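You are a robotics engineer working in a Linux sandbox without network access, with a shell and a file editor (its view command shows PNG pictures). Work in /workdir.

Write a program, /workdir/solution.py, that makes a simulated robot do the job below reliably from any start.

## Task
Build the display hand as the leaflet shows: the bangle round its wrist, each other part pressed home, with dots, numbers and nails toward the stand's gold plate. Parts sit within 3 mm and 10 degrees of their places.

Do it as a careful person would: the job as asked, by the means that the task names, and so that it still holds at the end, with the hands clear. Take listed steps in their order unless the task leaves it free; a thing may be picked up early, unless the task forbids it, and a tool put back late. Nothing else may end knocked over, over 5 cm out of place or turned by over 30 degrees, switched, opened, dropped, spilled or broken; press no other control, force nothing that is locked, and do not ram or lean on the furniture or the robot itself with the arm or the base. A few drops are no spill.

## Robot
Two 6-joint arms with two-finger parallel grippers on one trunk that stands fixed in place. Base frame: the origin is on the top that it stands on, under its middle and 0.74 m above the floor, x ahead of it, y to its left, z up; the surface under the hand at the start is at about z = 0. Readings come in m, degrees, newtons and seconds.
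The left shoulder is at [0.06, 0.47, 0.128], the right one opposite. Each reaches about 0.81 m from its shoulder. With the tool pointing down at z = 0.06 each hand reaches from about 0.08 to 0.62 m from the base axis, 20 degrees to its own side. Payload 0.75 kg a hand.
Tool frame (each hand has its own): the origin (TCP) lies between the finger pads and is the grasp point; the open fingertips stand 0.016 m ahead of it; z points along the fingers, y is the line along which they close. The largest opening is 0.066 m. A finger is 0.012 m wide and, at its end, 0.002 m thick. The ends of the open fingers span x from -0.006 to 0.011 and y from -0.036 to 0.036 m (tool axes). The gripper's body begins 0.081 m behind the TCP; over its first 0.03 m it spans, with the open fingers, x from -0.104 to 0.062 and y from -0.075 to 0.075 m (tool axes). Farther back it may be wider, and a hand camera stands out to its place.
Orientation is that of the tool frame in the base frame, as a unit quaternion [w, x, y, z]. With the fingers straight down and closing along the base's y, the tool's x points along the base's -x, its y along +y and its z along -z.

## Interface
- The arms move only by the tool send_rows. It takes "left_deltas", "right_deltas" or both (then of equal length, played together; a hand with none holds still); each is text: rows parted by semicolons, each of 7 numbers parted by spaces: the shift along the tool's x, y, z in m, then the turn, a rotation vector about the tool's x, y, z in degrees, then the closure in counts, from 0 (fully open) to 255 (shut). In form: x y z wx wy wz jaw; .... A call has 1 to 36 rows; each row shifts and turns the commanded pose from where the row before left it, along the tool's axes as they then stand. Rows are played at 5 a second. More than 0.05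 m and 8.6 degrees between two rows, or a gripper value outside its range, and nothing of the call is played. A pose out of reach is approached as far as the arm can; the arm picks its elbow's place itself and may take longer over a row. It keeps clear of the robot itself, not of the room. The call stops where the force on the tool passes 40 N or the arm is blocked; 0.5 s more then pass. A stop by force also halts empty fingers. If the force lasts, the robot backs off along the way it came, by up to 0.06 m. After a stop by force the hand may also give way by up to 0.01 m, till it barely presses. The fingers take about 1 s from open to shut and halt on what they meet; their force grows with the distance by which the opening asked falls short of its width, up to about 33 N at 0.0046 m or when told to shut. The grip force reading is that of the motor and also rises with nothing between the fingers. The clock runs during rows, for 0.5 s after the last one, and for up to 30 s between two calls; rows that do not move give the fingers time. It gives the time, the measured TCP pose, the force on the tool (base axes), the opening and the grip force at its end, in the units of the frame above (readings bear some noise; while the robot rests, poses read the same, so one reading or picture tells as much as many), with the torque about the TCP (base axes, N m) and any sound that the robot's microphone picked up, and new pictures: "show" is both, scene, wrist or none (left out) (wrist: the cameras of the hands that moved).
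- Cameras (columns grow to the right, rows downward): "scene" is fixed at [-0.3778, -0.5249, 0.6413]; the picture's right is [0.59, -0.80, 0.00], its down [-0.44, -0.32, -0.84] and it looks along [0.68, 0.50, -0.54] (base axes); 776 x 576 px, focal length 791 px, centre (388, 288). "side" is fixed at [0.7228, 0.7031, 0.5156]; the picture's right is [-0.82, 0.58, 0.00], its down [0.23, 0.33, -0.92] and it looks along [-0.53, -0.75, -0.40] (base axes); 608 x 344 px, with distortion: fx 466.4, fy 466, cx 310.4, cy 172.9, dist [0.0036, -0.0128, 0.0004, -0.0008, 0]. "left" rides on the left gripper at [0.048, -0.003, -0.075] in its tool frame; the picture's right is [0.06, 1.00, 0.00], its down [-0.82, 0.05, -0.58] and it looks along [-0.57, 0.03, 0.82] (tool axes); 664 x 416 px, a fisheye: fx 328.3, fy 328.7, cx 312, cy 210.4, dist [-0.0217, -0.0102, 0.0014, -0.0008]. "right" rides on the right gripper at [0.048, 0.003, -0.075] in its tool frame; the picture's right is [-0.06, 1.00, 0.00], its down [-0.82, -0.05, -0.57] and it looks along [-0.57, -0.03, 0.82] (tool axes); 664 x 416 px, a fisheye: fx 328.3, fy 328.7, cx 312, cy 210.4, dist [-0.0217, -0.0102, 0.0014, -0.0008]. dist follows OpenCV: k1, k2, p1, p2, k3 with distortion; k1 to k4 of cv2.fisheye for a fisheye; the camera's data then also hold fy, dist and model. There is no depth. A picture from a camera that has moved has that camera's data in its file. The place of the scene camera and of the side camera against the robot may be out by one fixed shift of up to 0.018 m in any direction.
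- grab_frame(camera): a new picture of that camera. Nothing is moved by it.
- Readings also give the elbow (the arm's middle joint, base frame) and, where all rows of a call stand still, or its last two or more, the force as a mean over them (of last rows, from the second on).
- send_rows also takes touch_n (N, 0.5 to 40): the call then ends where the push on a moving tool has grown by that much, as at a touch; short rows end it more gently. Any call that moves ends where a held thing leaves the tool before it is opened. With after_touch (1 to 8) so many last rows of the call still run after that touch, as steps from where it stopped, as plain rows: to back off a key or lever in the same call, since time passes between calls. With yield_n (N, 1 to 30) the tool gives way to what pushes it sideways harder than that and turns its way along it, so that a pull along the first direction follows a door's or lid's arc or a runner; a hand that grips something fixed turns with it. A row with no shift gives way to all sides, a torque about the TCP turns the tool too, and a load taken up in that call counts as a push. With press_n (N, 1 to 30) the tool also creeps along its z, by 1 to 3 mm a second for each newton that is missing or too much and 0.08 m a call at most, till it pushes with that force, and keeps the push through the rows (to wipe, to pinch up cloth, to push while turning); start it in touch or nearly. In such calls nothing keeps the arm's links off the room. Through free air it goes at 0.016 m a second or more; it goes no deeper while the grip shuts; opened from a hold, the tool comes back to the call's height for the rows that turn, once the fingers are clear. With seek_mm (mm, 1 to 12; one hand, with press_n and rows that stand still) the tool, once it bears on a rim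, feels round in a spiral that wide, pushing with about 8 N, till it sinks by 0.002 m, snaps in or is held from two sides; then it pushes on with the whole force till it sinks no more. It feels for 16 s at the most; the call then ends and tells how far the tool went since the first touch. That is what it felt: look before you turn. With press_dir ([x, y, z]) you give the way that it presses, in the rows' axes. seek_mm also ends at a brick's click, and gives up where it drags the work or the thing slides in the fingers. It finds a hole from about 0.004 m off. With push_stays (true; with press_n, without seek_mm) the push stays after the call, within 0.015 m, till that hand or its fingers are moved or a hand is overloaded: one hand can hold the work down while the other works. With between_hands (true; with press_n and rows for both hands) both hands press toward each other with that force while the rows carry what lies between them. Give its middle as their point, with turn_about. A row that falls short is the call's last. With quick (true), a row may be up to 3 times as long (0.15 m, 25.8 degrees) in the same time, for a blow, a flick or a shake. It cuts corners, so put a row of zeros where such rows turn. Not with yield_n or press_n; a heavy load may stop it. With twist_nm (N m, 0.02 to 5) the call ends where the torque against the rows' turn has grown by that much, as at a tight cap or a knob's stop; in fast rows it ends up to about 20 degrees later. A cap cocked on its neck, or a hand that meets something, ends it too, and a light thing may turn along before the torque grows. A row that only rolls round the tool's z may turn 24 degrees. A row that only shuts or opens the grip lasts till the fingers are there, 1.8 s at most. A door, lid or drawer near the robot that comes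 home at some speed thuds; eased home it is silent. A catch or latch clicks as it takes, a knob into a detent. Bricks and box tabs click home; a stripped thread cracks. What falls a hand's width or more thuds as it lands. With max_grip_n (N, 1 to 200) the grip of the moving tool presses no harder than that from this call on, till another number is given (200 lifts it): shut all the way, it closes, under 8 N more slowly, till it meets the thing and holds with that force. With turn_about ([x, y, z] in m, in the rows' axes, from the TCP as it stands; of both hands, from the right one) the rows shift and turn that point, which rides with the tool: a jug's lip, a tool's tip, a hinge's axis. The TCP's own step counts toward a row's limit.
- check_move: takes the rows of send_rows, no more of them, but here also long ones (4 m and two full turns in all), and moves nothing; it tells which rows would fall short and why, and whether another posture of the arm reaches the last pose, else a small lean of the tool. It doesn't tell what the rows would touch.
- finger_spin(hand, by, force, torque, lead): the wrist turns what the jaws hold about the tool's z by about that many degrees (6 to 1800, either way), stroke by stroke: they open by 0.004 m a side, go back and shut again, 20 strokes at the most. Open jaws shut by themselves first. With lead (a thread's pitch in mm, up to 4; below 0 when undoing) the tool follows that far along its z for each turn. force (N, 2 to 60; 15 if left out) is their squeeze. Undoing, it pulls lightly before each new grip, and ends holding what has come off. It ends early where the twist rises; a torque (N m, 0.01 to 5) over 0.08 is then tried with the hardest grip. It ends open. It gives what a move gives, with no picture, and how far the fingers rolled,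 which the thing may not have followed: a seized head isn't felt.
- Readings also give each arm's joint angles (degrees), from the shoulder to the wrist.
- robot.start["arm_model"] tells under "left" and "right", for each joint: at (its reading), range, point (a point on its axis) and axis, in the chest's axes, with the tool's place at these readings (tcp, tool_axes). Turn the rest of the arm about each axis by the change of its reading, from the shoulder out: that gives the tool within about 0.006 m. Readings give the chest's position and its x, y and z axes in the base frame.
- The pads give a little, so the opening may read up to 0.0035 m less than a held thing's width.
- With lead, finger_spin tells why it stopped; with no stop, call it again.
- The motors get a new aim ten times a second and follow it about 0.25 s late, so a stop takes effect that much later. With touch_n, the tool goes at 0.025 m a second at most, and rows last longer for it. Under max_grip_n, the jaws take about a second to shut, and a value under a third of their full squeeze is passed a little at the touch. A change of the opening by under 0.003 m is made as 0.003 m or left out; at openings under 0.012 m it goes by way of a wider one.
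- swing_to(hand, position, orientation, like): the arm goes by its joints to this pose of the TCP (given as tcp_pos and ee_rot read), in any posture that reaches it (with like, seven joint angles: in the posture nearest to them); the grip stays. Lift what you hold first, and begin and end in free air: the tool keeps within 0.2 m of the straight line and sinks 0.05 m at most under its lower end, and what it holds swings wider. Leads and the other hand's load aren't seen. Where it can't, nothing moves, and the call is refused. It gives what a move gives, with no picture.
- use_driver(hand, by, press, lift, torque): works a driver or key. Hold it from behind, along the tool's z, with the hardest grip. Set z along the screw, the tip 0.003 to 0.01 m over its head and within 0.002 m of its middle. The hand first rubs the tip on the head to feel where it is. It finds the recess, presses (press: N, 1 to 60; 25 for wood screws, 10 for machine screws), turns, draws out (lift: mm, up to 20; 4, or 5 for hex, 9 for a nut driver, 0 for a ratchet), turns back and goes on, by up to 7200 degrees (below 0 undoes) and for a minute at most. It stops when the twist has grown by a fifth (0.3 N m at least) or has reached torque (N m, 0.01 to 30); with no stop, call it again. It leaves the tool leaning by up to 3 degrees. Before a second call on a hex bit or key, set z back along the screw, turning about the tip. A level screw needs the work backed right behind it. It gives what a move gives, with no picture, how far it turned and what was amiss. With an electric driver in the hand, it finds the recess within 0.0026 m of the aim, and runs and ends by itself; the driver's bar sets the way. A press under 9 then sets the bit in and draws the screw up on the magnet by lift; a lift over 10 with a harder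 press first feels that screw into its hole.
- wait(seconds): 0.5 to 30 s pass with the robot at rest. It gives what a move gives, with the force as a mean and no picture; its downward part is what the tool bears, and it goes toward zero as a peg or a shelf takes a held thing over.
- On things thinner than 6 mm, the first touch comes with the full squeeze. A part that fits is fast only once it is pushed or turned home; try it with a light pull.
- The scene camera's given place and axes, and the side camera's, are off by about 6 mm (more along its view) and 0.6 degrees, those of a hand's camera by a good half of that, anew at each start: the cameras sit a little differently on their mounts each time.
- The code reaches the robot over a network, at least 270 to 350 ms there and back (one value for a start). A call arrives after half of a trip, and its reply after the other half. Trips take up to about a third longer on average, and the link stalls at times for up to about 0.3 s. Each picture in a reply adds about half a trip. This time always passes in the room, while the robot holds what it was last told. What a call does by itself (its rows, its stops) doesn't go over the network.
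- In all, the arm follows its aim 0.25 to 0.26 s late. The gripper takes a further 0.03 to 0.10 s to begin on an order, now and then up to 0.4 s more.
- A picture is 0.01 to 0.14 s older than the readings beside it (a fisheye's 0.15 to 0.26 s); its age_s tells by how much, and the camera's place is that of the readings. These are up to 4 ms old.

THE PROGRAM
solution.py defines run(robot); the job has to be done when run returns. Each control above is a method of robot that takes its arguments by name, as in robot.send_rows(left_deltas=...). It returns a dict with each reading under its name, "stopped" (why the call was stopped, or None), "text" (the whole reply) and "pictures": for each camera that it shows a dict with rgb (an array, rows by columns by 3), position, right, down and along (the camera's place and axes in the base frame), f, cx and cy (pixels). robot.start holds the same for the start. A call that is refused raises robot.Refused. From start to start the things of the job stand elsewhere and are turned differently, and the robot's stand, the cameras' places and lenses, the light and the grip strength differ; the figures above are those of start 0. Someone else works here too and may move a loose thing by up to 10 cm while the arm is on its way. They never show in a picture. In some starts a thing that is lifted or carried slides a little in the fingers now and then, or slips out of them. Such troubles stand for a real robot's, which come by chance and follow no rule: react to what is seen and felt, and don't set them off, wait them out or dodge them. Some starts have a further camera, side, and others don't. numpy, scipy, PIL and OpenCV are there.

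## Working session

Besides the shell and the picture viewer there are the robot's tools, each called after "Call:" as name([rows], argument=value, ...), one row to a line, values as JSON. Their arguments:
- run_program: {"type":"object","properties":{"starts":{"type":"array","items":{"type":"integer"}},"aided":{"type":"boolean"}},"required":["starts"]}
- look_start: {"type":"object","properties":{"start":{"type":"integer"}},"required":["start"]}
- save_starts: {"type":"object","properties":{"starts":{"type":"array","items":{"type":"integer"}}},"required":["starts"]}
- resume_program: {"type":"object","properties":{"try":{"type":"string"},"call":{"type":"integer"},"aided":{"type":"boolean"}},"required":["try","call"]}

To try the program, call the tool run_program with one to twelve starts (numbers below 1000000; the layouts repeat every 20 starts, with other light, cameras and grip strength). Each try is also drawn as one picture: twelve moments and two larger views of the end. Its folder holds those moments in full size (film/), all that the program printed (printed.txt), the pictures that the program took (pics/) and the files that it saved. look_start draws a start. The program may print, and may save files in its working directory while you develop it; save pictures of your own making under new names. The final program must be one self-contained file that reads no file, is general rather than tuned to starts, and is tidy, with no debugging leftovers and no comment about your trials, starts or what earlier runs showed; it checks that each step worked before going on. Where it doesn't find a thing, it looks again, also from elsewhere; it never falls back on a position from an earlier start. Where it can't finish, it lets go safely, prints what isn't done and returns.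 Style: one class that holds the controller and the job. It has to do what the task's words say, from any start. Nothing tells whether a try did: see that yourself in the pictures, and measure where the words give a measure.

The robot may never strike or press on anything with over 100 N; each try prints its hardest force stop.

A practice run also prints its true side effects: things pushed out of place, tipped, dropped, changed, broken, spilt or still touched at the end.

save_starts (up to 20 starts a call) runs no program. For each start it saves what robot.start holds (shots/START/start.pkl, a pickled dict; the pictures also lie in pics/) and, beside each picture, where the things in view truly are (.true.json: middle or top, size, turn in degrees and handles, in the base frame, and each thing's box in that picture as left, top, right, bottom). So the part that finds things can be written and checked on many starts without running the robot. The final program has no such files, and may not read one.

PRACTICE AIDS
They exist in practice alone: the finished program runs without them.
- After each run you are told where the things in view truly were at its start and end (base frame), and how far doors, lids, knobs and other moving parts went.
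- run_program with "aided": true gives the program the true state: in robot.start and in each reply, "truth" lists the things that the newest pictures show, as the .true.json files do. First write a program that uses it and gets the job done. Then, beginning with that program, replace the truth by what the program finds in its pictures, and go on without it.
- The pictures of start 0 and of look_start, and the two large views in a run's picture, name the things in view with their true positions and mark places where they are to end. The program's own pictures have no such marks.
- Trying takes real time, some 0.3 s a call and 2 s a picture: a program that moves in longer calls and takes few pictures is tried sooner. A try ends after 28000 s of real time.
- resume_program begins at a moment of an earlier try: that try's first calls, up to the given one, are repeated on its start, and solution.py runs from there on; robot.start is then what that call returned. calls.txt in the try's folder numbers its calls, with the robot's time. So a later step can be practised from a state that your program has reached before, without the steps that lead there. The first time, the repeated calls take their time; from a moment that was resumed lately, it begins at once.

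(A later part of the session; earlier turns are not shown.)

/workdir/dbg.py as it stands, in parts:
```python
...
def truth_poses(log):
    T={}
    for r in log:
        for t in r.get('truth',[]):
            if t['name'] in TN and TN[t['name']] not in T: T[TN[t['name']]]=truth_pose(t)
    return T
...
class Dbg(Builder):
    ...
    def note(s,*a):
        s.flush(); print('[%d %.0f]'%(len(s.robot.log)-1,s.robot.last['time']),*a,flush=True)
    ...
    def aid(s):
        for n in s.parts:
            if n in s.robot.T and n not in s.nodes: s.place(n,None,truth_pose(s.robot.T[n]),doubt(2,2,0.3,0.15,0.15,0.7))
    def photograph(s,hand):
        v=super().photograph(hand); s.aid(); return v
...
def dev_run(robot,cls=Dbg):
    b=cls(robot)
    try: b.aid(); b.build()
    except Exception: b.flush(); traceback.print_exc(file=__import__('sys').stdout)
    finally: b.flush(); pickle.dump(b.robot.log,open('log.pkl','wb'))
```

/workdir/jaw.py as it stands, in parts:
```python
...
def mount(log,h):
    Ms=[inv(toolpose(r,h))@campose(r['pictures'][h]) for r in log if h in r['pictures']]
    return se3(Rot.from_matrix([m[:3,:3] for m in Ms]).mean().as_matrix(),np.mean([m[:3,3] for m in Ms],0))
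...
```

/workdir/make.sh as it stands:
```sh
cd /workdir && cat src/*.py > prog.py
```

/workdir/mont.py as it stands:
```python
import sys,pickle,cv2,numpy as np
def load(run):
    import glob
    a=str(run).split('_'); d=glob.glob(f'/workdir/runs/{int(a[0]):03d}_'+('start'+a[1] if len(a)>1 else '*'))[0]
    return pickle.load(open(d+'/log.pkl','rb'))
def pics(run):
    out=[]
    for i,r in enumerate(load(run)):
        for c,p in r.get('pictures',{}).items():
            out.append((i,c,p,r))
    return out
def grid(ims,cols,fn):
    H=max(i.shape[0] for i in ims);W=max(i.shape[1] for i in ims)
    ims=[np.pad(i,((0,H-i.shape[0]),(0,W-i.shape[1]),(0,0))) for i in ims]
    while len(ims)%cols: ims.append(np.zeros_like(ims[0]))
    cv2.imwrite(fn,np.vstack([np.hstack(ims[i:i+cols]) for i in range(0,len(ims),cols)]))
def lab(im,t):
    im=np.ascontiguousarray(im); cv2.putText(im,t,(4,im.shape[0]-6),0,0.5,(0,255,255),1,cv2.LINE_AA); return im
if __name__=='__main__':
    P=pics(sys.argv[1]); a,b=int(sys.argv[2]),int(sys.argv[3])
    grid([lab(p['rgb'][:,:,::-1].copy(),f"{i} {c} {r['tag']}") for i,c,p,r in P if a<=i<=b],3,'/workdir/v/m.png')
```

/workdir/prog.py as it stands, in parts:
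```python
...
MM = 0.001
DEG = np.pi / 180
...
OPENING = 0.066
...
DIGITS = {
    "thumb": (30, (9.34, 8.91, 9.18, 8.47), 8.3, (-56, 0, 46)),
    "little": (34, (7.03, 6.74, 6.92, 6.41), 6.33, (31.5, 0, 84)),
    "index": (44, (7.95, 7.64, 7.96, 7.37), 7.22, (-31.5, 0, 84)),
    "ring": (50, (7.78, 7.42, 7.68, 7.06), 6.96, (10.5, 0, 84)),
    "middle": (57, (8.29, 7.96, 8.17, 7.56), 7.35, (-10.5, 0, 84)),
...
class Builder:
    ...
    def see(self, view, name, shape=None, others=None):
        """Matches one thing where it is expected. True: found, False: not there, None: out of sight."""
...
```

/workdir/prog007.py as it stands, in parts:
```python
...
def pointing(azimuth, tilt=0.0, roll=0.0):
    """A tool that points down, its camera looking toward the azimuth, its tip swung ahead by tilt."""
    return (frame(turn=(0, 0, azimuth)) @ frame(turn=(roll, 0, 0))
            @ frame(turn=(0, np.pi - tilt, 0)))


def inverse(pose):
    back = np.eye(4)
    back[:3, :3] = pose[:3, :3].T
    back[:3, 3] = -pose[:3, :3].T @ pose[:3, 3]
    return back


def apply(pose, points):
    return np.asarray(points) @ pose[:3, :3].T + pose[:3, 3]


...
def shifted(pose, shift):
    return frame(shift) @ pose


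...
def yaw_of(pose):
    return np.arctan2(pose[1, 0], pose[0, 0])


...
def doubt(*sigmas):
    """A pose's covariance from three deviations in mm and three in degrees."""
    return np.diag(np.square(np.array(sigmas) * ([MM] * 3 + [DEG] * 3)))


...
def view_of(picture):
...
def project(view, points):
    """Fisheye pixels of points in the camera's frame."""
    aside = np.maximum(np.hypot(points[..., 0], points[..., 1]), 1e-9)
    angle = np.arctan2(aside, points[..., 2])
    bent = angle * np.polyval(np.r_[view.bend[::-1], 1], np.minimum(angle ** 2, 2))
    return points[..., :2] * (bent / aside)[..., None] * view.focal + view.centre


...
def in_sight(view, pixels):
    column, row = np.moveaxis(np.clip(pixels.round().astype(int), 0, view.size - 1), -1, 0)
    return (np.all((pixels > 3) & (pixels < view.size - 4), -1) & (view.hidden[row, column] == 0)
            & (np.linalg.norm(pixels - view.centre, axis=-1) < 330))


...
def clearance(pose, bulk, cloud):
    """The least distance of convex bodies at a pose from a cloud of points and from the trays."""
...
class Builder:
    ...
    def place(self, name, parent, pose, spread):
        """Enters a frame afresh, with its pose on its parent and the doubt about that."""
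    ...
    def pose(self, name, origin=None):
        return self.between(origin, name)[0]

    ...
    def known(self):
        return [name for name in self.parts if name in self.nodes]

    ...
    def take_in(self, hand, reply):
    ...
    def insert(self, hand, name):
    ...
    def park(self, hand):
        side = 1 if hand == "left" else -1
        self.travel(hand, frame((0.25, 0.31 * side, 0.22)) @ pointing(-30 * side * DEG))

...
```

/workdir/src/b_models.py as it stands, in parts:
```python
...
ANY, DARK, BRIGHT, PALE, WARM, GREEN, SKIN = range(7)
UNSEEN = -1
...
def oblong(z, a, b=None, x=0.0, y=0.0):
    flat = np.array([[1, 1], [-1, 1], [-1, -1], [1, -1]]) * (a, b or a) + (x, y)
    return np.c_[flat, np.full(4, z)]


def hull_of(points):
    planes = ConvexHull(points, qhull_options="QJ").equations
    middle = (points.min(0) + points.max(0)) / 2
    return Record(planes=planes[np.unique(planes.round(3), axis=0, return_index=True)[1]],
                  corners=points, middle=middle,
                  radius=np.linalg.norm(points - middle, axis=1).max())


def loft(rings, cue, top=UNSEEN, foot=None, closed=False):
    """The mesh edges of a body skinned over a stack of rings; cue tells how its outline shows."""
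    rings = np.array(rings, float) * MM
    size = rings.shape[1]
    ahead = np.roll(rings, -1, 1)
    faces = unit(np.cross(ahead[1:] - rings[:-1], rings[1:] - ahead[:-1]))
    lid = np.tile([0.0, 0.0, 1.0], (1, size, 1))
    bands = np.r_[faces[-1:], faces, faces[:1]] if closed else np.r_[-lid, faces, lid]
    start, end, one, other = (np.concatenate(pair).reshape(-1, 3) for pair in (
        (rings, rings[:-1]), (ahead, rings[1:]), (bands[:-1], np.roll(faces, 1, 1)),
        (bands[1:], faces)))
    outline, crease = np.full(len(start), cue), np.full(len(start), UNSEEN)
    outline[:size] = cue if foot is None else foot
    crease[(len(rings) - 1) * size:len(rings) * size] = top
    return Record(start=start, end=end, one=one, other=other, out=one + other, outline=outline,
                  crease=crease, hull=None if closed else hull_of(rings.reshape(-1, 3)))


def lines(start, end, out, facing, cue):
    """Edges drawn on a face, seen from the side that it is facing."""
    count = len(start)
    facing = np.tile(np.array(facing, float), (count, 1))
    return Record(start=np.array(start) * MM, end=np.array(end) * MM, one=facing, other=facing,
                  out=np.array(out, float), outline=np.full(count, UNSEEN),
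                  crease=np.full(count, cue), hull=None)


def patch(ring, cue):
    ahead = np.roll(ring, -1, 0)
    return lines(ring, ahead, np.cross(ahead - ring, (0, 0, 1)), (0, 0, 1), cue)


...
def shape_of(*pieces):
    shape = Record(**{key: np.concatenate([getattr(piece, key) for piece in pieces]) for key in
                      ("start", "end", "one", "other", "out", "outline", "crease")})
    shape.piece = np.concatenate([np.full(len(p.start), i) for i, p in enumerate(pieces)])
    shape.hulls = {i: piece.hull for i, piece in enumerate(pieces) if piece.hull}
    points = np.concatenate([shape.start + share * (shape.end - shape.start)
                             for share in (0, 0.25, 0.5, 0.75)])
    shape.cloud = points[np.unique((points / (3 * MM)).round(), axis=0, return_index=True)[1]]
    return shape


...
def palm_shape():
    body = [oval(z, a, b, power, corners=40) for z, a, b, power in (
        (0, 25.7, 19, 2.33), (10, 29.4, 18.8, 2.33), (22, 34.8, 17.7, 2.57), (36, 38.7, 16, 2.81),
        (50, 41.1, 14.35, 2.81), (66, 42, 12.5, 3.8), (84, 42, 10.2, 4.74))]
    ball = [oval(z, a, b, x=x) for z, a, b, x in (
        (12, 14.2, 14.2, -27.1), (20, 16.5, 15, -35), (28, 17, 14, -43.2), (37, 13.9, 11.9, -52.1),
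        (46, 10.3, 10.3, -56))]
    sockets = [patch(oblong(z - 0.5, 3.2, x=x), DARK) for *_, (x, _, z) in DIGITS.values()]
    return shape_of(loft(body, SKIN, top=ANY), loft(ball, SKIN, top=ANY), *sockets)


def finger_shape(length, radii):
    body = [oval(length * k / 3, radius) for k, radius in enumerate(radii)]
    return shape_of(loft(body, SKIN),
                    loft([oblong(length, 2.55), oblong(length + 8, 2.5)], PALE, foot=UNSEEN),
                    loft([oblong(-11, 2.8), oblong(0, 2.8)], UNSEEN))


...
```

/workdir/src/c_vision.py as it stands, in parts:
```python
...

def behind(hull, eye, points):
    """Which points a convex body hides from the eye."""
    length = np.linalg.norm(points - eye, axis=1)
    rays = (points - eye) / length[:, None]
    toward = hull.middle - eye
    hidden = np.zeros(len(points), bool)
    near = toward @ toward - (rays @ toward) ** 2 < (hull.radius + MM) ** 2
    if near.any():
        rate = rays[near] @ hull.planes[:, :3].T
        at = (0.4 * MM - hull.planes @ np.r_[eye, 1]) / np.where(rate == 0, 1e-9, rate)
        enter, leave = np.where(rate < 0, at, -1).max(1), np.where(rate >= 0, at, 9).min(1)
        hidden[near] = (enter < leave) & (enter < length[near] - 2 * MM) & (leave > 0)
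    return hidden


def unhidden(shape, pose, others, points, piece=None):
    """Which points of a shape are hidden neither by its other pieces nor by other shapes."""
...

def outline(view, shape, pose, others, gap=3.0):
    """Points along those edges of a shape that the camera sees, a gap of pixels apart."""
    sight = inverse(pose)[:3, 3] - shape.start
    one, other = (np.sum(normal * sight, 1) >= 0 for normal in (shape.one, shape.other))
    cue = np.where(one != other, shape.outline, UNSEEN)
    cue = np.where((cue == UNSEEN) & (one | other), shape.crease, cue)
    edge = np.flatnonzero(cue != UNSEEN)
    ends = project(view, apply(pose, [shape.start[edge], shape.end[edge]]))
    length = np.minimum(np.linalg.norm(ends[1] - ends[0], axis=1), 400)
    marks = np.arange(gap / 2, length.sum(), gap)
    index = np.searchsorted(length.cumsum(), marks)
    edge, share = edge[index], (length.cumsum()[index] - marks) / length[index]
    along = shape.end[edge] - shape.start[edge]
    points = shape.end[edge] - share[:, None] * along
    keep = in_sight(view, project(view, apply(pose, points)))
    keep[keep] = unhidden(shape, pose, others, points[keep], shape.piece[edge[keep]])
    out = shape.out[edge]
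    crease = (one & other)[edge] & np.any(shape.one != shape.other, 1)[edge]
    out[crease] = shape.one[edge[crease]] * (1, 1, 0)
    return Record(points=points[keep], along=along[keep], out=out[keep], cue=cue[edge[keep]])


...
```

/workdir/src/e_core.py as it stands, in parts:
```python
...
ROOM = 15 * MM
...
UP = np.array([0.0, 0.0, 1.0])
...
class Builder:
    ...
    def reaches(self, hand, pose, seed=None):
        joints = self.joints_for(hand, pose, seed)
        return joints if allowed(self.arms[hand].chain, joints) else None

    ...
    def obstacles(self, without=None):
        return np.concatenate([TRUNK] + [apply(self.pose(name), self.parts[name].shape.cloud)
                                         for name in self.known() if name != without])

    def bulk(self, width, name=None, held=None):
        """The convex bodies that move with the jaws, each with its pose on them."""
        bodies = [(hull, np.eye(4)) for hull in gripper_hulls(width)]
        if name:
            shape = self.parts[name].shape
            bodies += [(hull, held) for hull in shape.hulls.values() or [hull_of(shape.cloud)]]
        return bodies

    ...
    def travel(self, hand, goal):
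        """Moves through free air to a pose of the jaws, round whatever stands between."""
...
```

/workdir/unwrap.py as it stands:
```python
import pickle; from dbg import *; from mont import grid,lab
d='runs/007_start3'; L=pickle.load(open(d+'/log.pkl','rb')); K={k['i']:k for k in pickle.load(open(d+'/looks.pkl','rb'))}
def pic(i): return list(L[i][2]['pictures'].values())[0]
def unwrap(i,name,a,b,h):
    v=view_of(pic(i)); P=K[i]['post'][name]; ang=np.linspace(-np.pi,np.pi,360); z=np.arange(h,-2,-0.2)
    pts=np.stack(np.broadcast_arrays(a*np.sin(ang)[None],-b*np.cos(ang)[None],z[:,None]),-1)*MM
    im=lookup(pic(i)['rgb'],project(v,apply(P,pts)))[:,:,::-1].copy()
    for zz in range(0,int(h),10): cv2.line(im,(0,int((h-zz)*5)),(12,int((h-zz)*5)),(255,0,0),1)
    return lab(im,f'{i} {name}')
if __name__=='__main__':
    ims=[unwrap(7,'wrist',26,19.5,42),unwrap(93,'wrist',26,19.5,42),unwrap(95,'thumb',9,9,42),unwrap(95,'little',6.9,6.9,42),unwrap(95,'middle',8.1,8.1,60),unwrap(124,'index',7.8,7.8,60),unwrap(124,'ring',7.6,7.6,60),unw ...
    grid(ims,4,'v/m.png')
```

View /workdir/v/m.png

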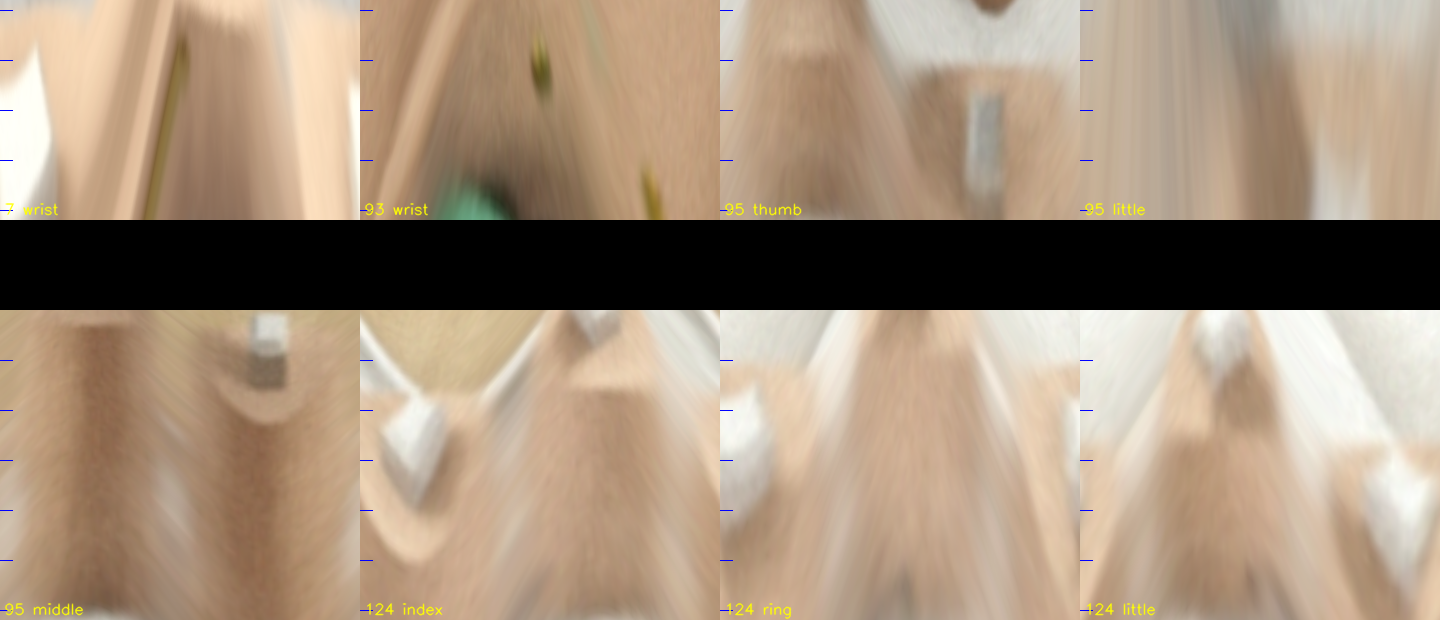

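```bash
cd /workdir && cat > cm.py <<'E'
import sys,pickle,cv2,numpy as np; from mont import grid,lab
a=sys.argv[1].split('_'); d=f'runs/{int(a[0]):03d}_start{a[1]}'; L=pickle.load(open(d+'/log.pkl','rb'))
box=[int(v) for v in sys.argv[3].split(',')]; k=float(sys.argv[4]) if len(sys.argv)>4 else 3
ims=[lab(cv2.resize(list(L[int(n)][2]['pictures'].values())[0]['rgb'][box[1]:box[3],box[0]:box[2],::-1],None,fx=k,fy=k,interpolation=cv2.INTER_CUBIC),n) for n in sys.argv[2].split(',')]
grid(ims,int(sys.argv[5]) if len(sys.argv)>5 else 3,'v/m.png')
E
python3 cm.py 7_3 95,105,134,160,191,219,236,250,276 230,0,400,190 2.6
```

```text
(no output)
```

View /workdir/v/m.png

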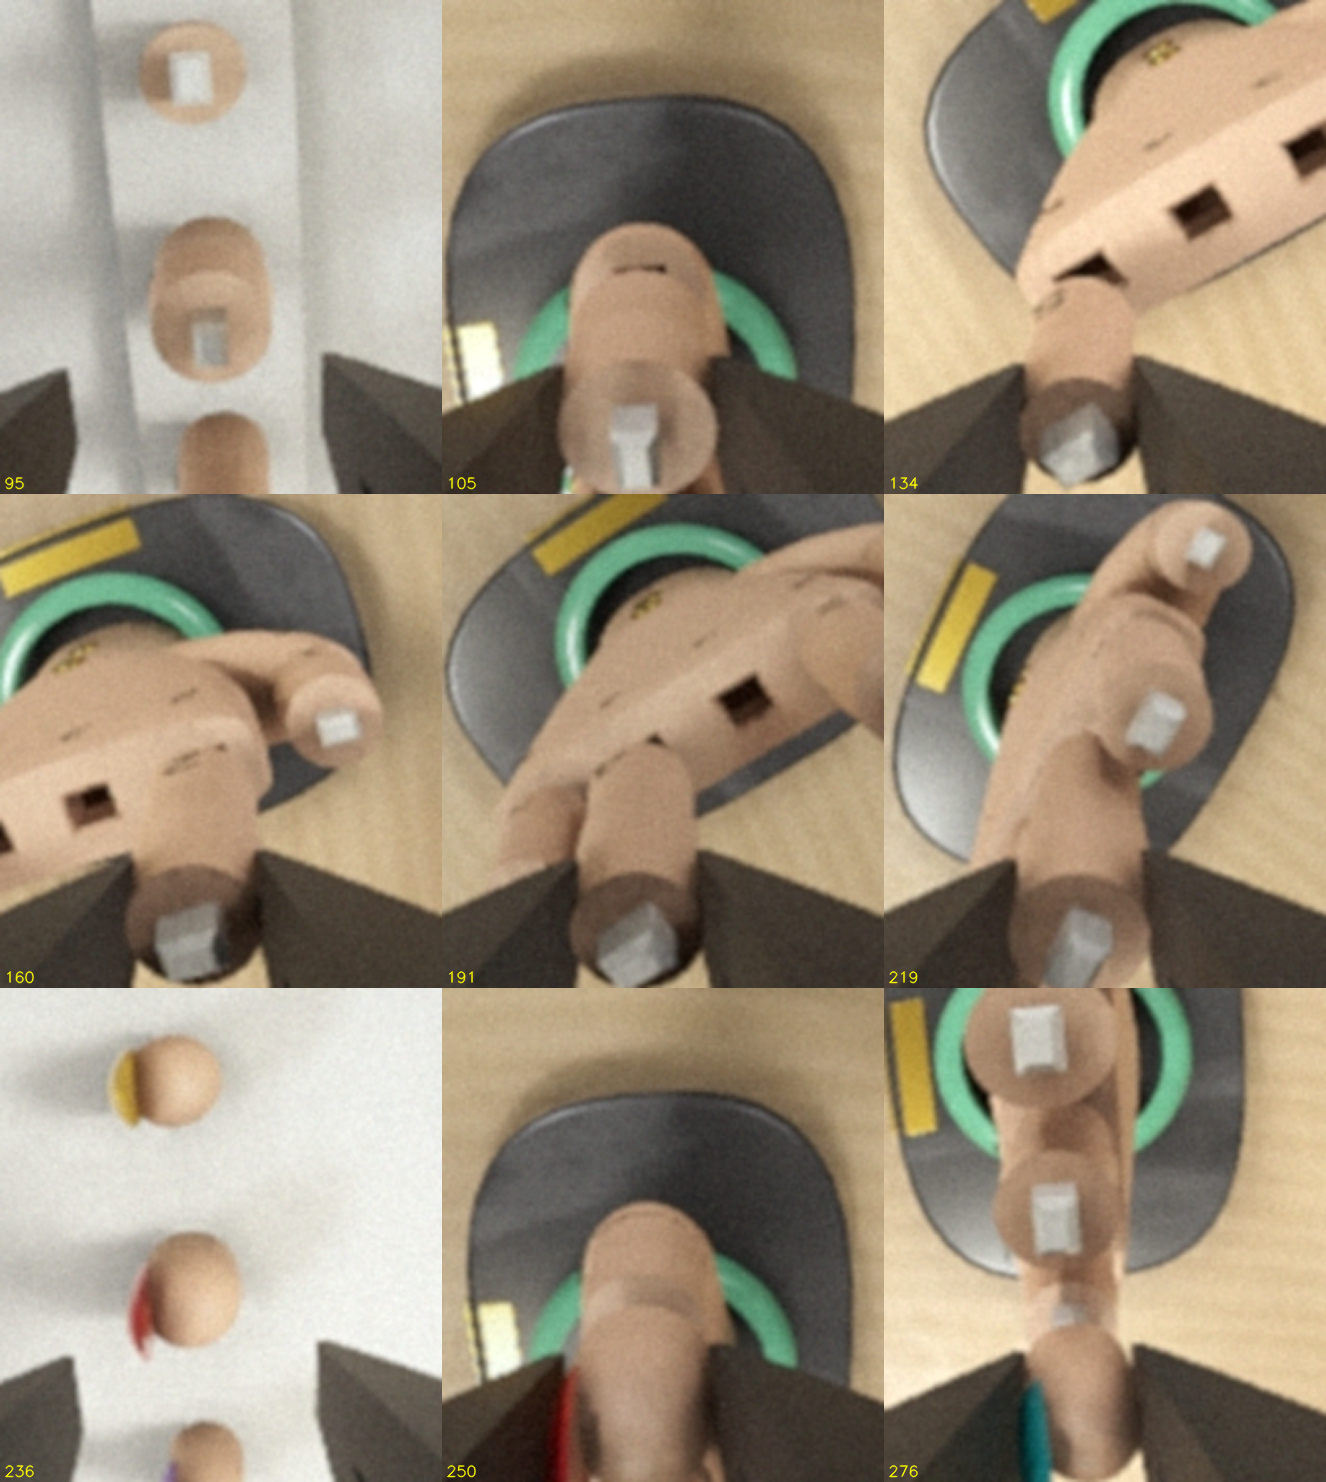

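```bash
cd /workdir && cat > rect.py <<'E'
from unwrap import *
def rect(i,name,z,x=0,r=11,k=14):
    v=view_of(pic(i)); P=K[i]['post'][name]; g=np.arange(-r*k,r*k+1)/k
    pts=np.stack(np.broadcast_arrays(x+g[None],-g[:,None],z),-1)*MM
    im=cv2.remap(pic(i)['rgb'],project(v,apply(P,pts)).astype(np.float32),None,cv2.INTER_CUBIC)[:,:,::-1].copy()
    for t in range(-r,r+1):
        for u in range(-r,r+1):
            im[(t+r)*k,(u+r)*k]=(255,0,0)
            if t%3==0 and u%3==0: cv2.circle(im,((u+r)*k,(t+r)*k),1,(0,0,255),-1)
    e=apply(inverse(P),(0,0,0))/MM-(x,0,z)
    return lab(im,f'{i} {name} z{z} eye {e.round()}')
if __name__=='__main__':
    ims=[rect(95,'little',42),rect(95,'thumb',38),rect(276,'index',52),rect(276,'middle',65),rect(160,'thumb',38),rect(219,'thumb',38),rect(134,'palm',84,10.5),rect(134,'palm',84,-10.5),rect(191,'palm',84,-10.5),rect(88,'palm',84,-10.5),rect(88,'palm',84,31.5),rect(101,'palm',46,-56)]
    grid(ims,4,'v/m.png')
E
python3 rect.py
```

```text
(no output)
```

View /workdir/v/m.png

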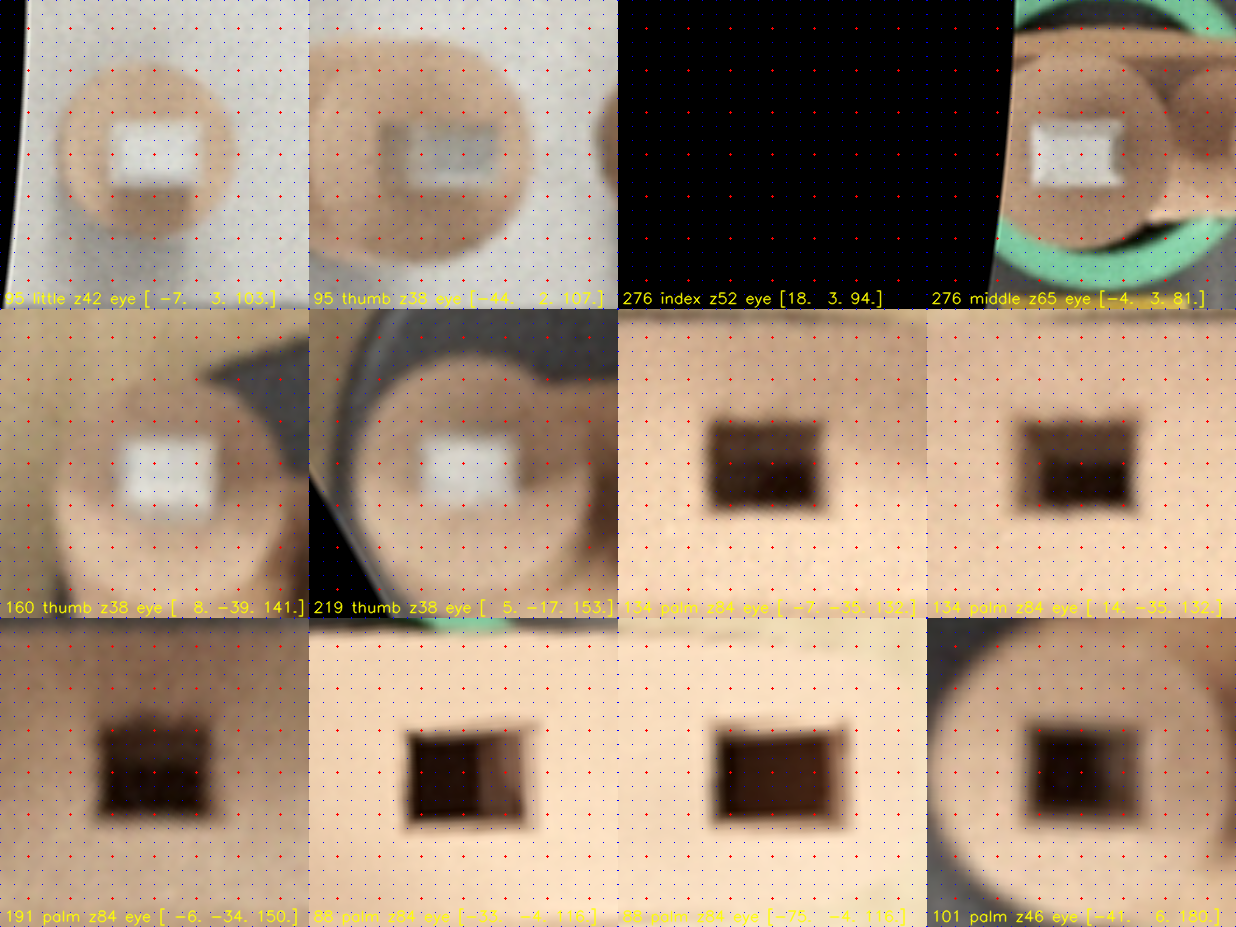

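```bash
cd /workdir && cat > t9.py <<'E'
import sys,time; from prog import *; import prog
from mont import load,grid,lab
from dbg import truth_poses
log=load(sys.argv[1])
class Fake:
    start=log[0]
    def grab_frame(s,camera): return s.r
rb=Fake(); b=Builder(rb)
T=truth_poses(log)
for n,p in T.items(): b.place(n,None,p,doubt(2,2,0.3,0.15,0.15,2))
best={}
for i,r in enumerate(log[1:],1):
    for h in('left','right'):
        if h in r.get('pictures',{}):
            rb.r=r; b.take_in(h,r); v=b.photograph(h)
            for n in b.known():
                if b.see(v,n):
                    P=b.pose(n,v.camera); e=inverse(P)[:3,3]; sc=-e[1]/np.linalg.norm(e)**2
                    if in_sight(v,project(v,apply(P,[(0,0,.005),(0,0,.025)]))).all() and sc>best.get(n,(0,))[0]: best[n]=(sc,i,v,P,r['pictures'][h]['rgb'])
ims=[]
for n,y in [('wrist',19.2),('palm',18.5)]+[(k,d[1][1]) for k,d in DIGITS.items()]+[(k+' nail',d[2]) for k,d in DIGITS.items()]:
    if n not in best: continue
    sc,i,v,P,rgb=best[n]; k=8; gx=np.arange(-12*k,12*k+1)/k; gz=np.arange(40*k,-2*k,-1)/k
    pts=np.stack(np.broadcast_arrays(gx[None],-y,gz[:,None]),-1)*MM
    im=cv2.remap(rgb,project(v,apply(P,pts)).astype(np.float32),None,cv2.INTER_CUBIC)[:,:,::-1].copy()
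    for z in range(0,40,5):
        for x in range(-10,11,5): cv2.circle(im,((x+12)*k,(40-z)*k),1,(255,0,0) if z%10 else (0,0,255),-1)
    ims.append(lab(im,f'{i} {n}'))
grid(ims,6,'v/m.png')
E
python3 t9.py 4
```

```text
Traceback (most recent call last):
  File "/workdir/t9.py", line 15, in <module>
    rb.r=r; b.take_in(h,r); v=b.photograph(h)
                              ~~~~~~~~~~~~^^^
  File "/workdir/prog.py", line 689, in photograph
    self.dbg_view(view, picture)  #dbg
    ^^^^^^^^^^^^^
AttributeError: 'Builder' object has no attribute 'dbg_view'
```

View /workdir/v/m.png

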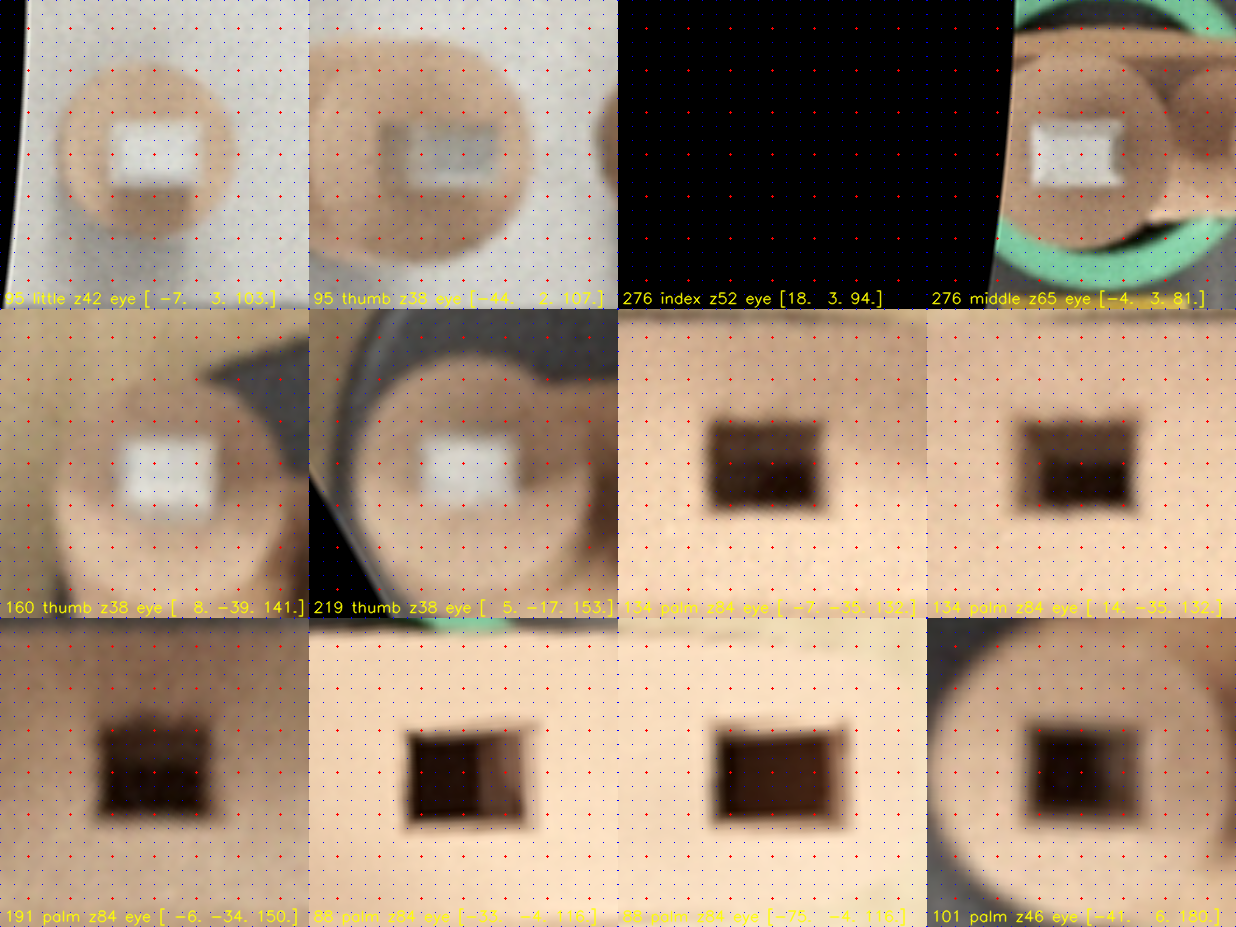

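```bash
cd /workdir && sed -i 's/^rb=Fake(); b=Builder(rb)/Builder.dbg_view=Builder.dbg_fit=lambda *a:None\nrb=Fake(); b=Builder(rb)/' t9.py && python3 t9.py 4
```

```text
(no output)
```

View /workdir/v/m.png

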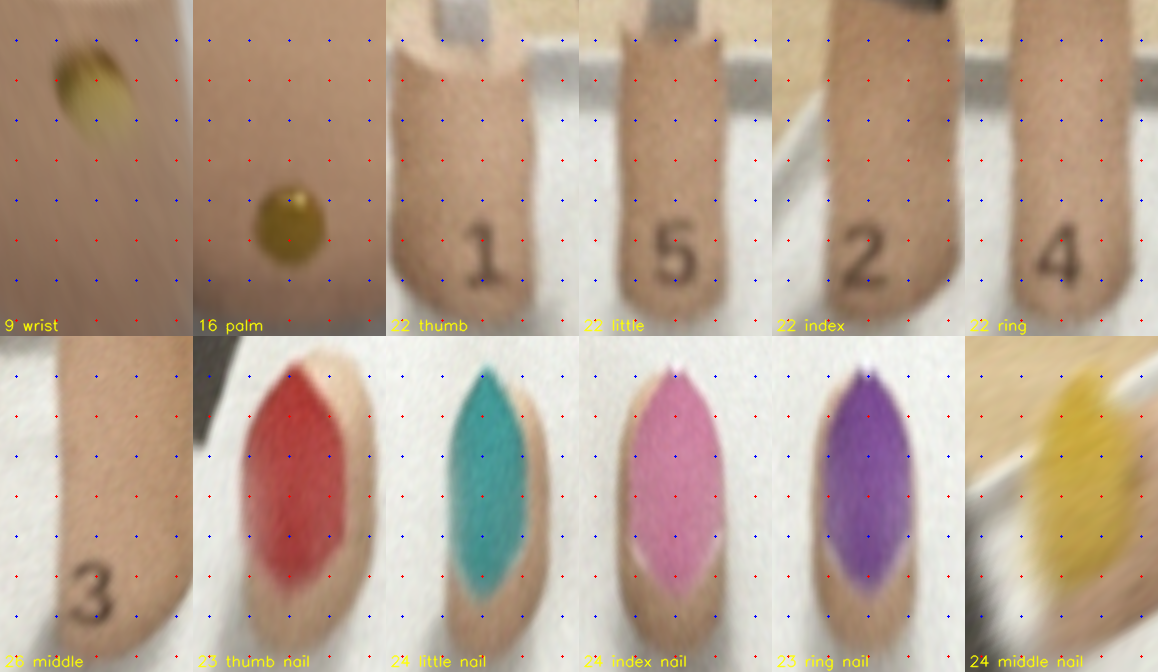

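```bash
cd /workdir && python3 - <<'E'
import re
p='src/b_models.py'; s=open(p).read()
s=s.replace('''def hull_of(points):
    planes = ConvexHull(points, qhull_options="QJ").equations
    middle = (points.min(0) + points.max(0)) / 2
    return Record(planes=planes[np.unique(planes.round(3), axis=0, return_index=True)[1]],
                  corners=points, middle=middle,
''','''def hull_of(points, skin=False):
    planes = ConvexHull(points, qhull_options="QJ").equations
    middle = (points.min(0) + points.max(0)) / 2
    return Record(planes=planes[np.unique(planes.round(3), axis=0, return_index=True)[1]],
                  corners=points, middle=middle, skin=skin,
''')
s=s.replace('''    return Record(start=start, end=end, one=one, other=other, out=one + other, outline=outline,
                  crease=crease, hull=None if closed else hull_of(rings.reshape(-1, 3)))
''','''    blocks = [rings[:, np.arange(k, k + 5) % size] for k in range(0, size, 4)] if closed else [rings]
    return Record(start=start, end=end, one=one, other=other, out=one + other, outline=outline,
                  crease=crease, hulls=[hull_of(block.reshape(-1, 3), cue == SKIN) for block in blocks])
''')
s=s.replace("crease=np.full(count, cue), hull=None)","crease=np.full(count, cue), hulls=[])")
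s=s.replace("shape.hulls = {i: piece.hull for i, piece in enumerate(pieces) if piece.hull}","shape.hulls = [(i, hull) for i, piece in enumerate(pieces) for hull in piece.hulls]")
s=s.replace("patch(oblong(z - 0.5, 3.2, x=x), DARK)","patch(oblong(z - 0.4, 3.95, 3.15, x=x), DARK)")
s=s.replace('''    return shape_of(loft(body, SKIN),
                    loft([oblong(length, 2.55), oblong(length + 8, 2.5)], PALE, foot=UNSEEN),
                    loft([oblong(-11, 2.8), oblong(0, 2.8)], UNSEEN))
''','''    upper = [oblong(length, 3.15, 2.35), oblong(length + 7.7, 3.1, 2.3)]
    lower = [oblong(-10.7, 3.6, 2.8), oblong(0, 3.7, 2.9)]
    return shape_of(loft(body, SKIN, top=ANY), loft(upper, PALE, foot=UNSEEN), loft(lower, UNSEEN))
''')
open(p,'w').write(s)
p='src/e_core.py'; s=open(p).read()
s=s.replace('''            shape = self.parts[name].shape
            bodies += [(hull, held) for hull in shape.hulls.values() or [hull_of(shape.cloud)]]
''','''            bodies += [(hull, held) for _, hull in self.parts[name].shape.hulls]
''')
open(p,'w').write(s)
p='src/c_vision.py'; s=open(p).read()
a=s.index('def behind('); b=s.index('def outline(')
s=s[:a]+'''def pierced(hull, eye, points):
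    """For the rays from an eye through points: how far past each one they enter a convex body."""
    length = np.linalg.norm(points - eye, axis=1)
    rays = (points - eye) / length[:, None]
    toward = hull.middle - eye
    past = np.full(len(points), np.inf)
    near = toward @ toward - (rays @ toward) ** 2 < (hull.radius + MM) ** 2
    if near.any():
        rate = rays[near] @ hull.planes[:, :3].T
        at = (0.4 * MM - hull.planes @ np.r_[eye, 1]) / np.where(rate == 0, 1e-9, rate)
        enter, leave = np.where(rate < 0, at, -1).max(1), np.where(rate >= 0, at, 9).min(1)
        past[near] = np.where((enter < leave) & (leave > 0), enter - length[near], np.inf)
    return past


def showing(shape, pose, others, points, piece, skin):
    """Which points of a shape are neither hidden nor, being skin, seen against more skin."""
    clear = np.ones(len(points), bool)
    for other, place in [(shape, pose)] + others:
        back = inverse(place)
        local = apply(back @ pose, points)
        for number, hull in other.hulls:
            past = pierced(hull, back[:3, 3], local)
            lost = (past < -2 * MM) | (past < 1) & skin & hull.skin
            clear &= ~lost | (other is shape) & (piece == number)
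    return clear


'''+s[b:]
s=s.replace("keep[keep] = unhidden(shape, pose, others, points[keep], shape.piece[edge[keep]])","""keep[keep] = showing(shape, pose, others, points[keep], shape.piece[edge[keep]],
                         cue[edge[keep]] == SKIN)""")
open(p,'w').write(s)
E
sh make.sh
cat > collect.py <<'E'
from dbg import *
def vantage(s,hand,point,distance,slope,azimuth):
    jaws=pointing(azimuth*DEG,(slope-16)*DEG); mount=s.pose(hand+' camera',hand+' jaws')
    sight=pointing(azimuth*DEG,slope*DEG)[:3,2]
    return shifted(jaws,np.array(point)-distance*sight-jaws[:3,:3]@mount[:3,3])
class C(Dbg):
    def shoot(s,hand,point,distance,slope,azimuth):
        for d in (0,15,-15,30,-30,45,-45):
            g=vantage(s,hand,point,distance,slope,azimuth+d)
            if s.reaches(hand,g) is not None and clearance(g,s.bulk(OPENING),s.obstacles())>ROOM:
                s.travel(hand,g); s.look(hand,s.known()); s.note(hand,np.array(point)/MM,distance,slope,azimuth+d,s.arms[hand].joints/DEG); return
        s.note('none',hand,point)
    def build(s):
        s.park('right')
        s.shoot('left',(0.26,0.25,0),0.34,22,-15)
        s.shoot('left',(0.23,0.0,0),0.34,22,-60)
        w=s.pose('wrist'); s.shoot('left',w[:3,3]+UP*0.025,0.19,42,yaw_of(w)/DEG+90)
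        s.park('left')
        s.shoot('right',(0.23,0.0,0),0.34,22,60)
        s.shoot('right',(0.28,-0.25,0),0.34,22,15)
        c=np.mean([s.pose(n)[:3,3] for n in DIGITS if n in s.nodes],0); s.shoot('right',c+UP*0.02,0.2,42,yaw_of(s.pose('thumb'))/DEG+90)
E
cat > solution.py <<'E'
import sys; sys.path.insert(0,'/workdir')
from collect import *
def run(robot): dev_run(robot,C)
E
cat > fk2.py <<'E'
import sys; sys.argv=['x','[]']; exec(open('fake.py').read())
from collect import C
class B(C):
    def look(s,hand,names): return {n:True for n in names}
for n in (0,9,11,17):
    rb=Fake(n); b=rb.b=B(rb); b.aid(); b.build()
E
python3 fk2.py; cat runs/007_start3/solution.py
```

```text
[4 10] left [260. 250.   0.] 0.34 22 -15 [ 60.5 -25.4 111.6  -4.2  89.8  45.2]
[5 13] left [230.   0.   0.] 0.34 22 -60 [72.2  9.7 74.4 -1.3 90.1 12.2]
[6 18] left [180. 188.  29.] 0.19 42 0.0 [ 94.   -9.1 124.9 -28.   68.7 105.3]
[8 26] right [230.   0.   0.] 0.34 22 60 [71.9  9.8 74.6 -1.1 89.9 11.9]
[9 28] right [ 280. -250.    0.] 0.34 22 15 [ 55.9 -23.7 110.5  -4.   88.7  40.7]
[10 31] right [ 266.  -242.8   37. ] 0.2 42 6.0 [ 73.6 -22.8 134.3 -27.6  61.   79.5]
[4 10] left [260. 250.   0.] 0.34 22 -15 [ 60.6 -25.5 111.7  -4.2  89.8  45.4]
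[5 13] left [230.   0.   0.] 0.34 22 -60 [72.3  9.7 74.5 -1.3 90.1 12.2]
[6 17] left [261. 266.  29.] 0.19 42 -10.0 [ 70.5 -27.6 140.8 -27.2  56.6  73.5]
[8 24] right [230.   0.   0.] 0.34 22 60 [72.   9.7 74.7 -1.3 89.9 11.9]
[9 27] right [ 280. -250.    0.] 0.34 22 15 [ 55.8 -23.8 110.5  -3.8  88.7  40.6]
[10 29] right [ 365.2 -192.2   37. ] 0.2 42 5.0 [ 58.5  -5.7 118.1 -25.7  54.2  66.2]
[4 10] left [260. 250.   0.] 0.34 22 -15 [ 60.6 -25.5 111.7  -4.2  89.8  45.4]
[5 13] left [230.   0.   0.] 0.34 22 -60 [72.3  9.8 74.4 -1.3 90.1 12.2]
[6 17] left [268. 161.  29.] 0.19 42 -17.0 [ 74.3  -9.9 125.7 -27.5  52.9  71.9]
[8 23] right [230.   0.   0.] 0.34 22 60 [71.9  9.8 74.6 -1.1 89.9 11.9]
[9 26] right [ 280. -250.    0.] 0.34 22 15 [ 55.8 -23.8 110.5  -4.   88.8  40.6]
[10 29] right [ 374.  -287.6   37. ] 0.2 42 8.0 [ 42.9 -19.8 131.7 -19.6  48.   45.5]
[4 10] left [260. 250.   0.] 0.34 22 -15 [ 60.5 -25.5 111.7  -4.2  89.8  45.2]
[5 13] left [230.   0.   0.] 0.34 22 -60 [72.3  9.7 74.4 -1.3 90.1 12.2]
[6 18] left [280. 169.  29.] 0.19 42 0.0 [ 75.   -3.9 119.2 -29.   60.9  88.4]
[8 25] right [230.   0.   0.] 0.34 22 60 [71.9  9.8 74.4 -1.1 90.  11.8]
[9 28] right [ 280. -250.    0.] 0.34 22 15 [ 55.8 -23.7 110.4  -4.   88.8  40.6]
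[10 30] right [ 371.6 -295.    37. ] 0.2 42 1.0 [ 45.5 -18.8 130.9 -23.2  51.2  56.5]
import sys; sys.path.insert(0,'/workdir')
from dbg import *
def run(robot): dev_run(robot)
```

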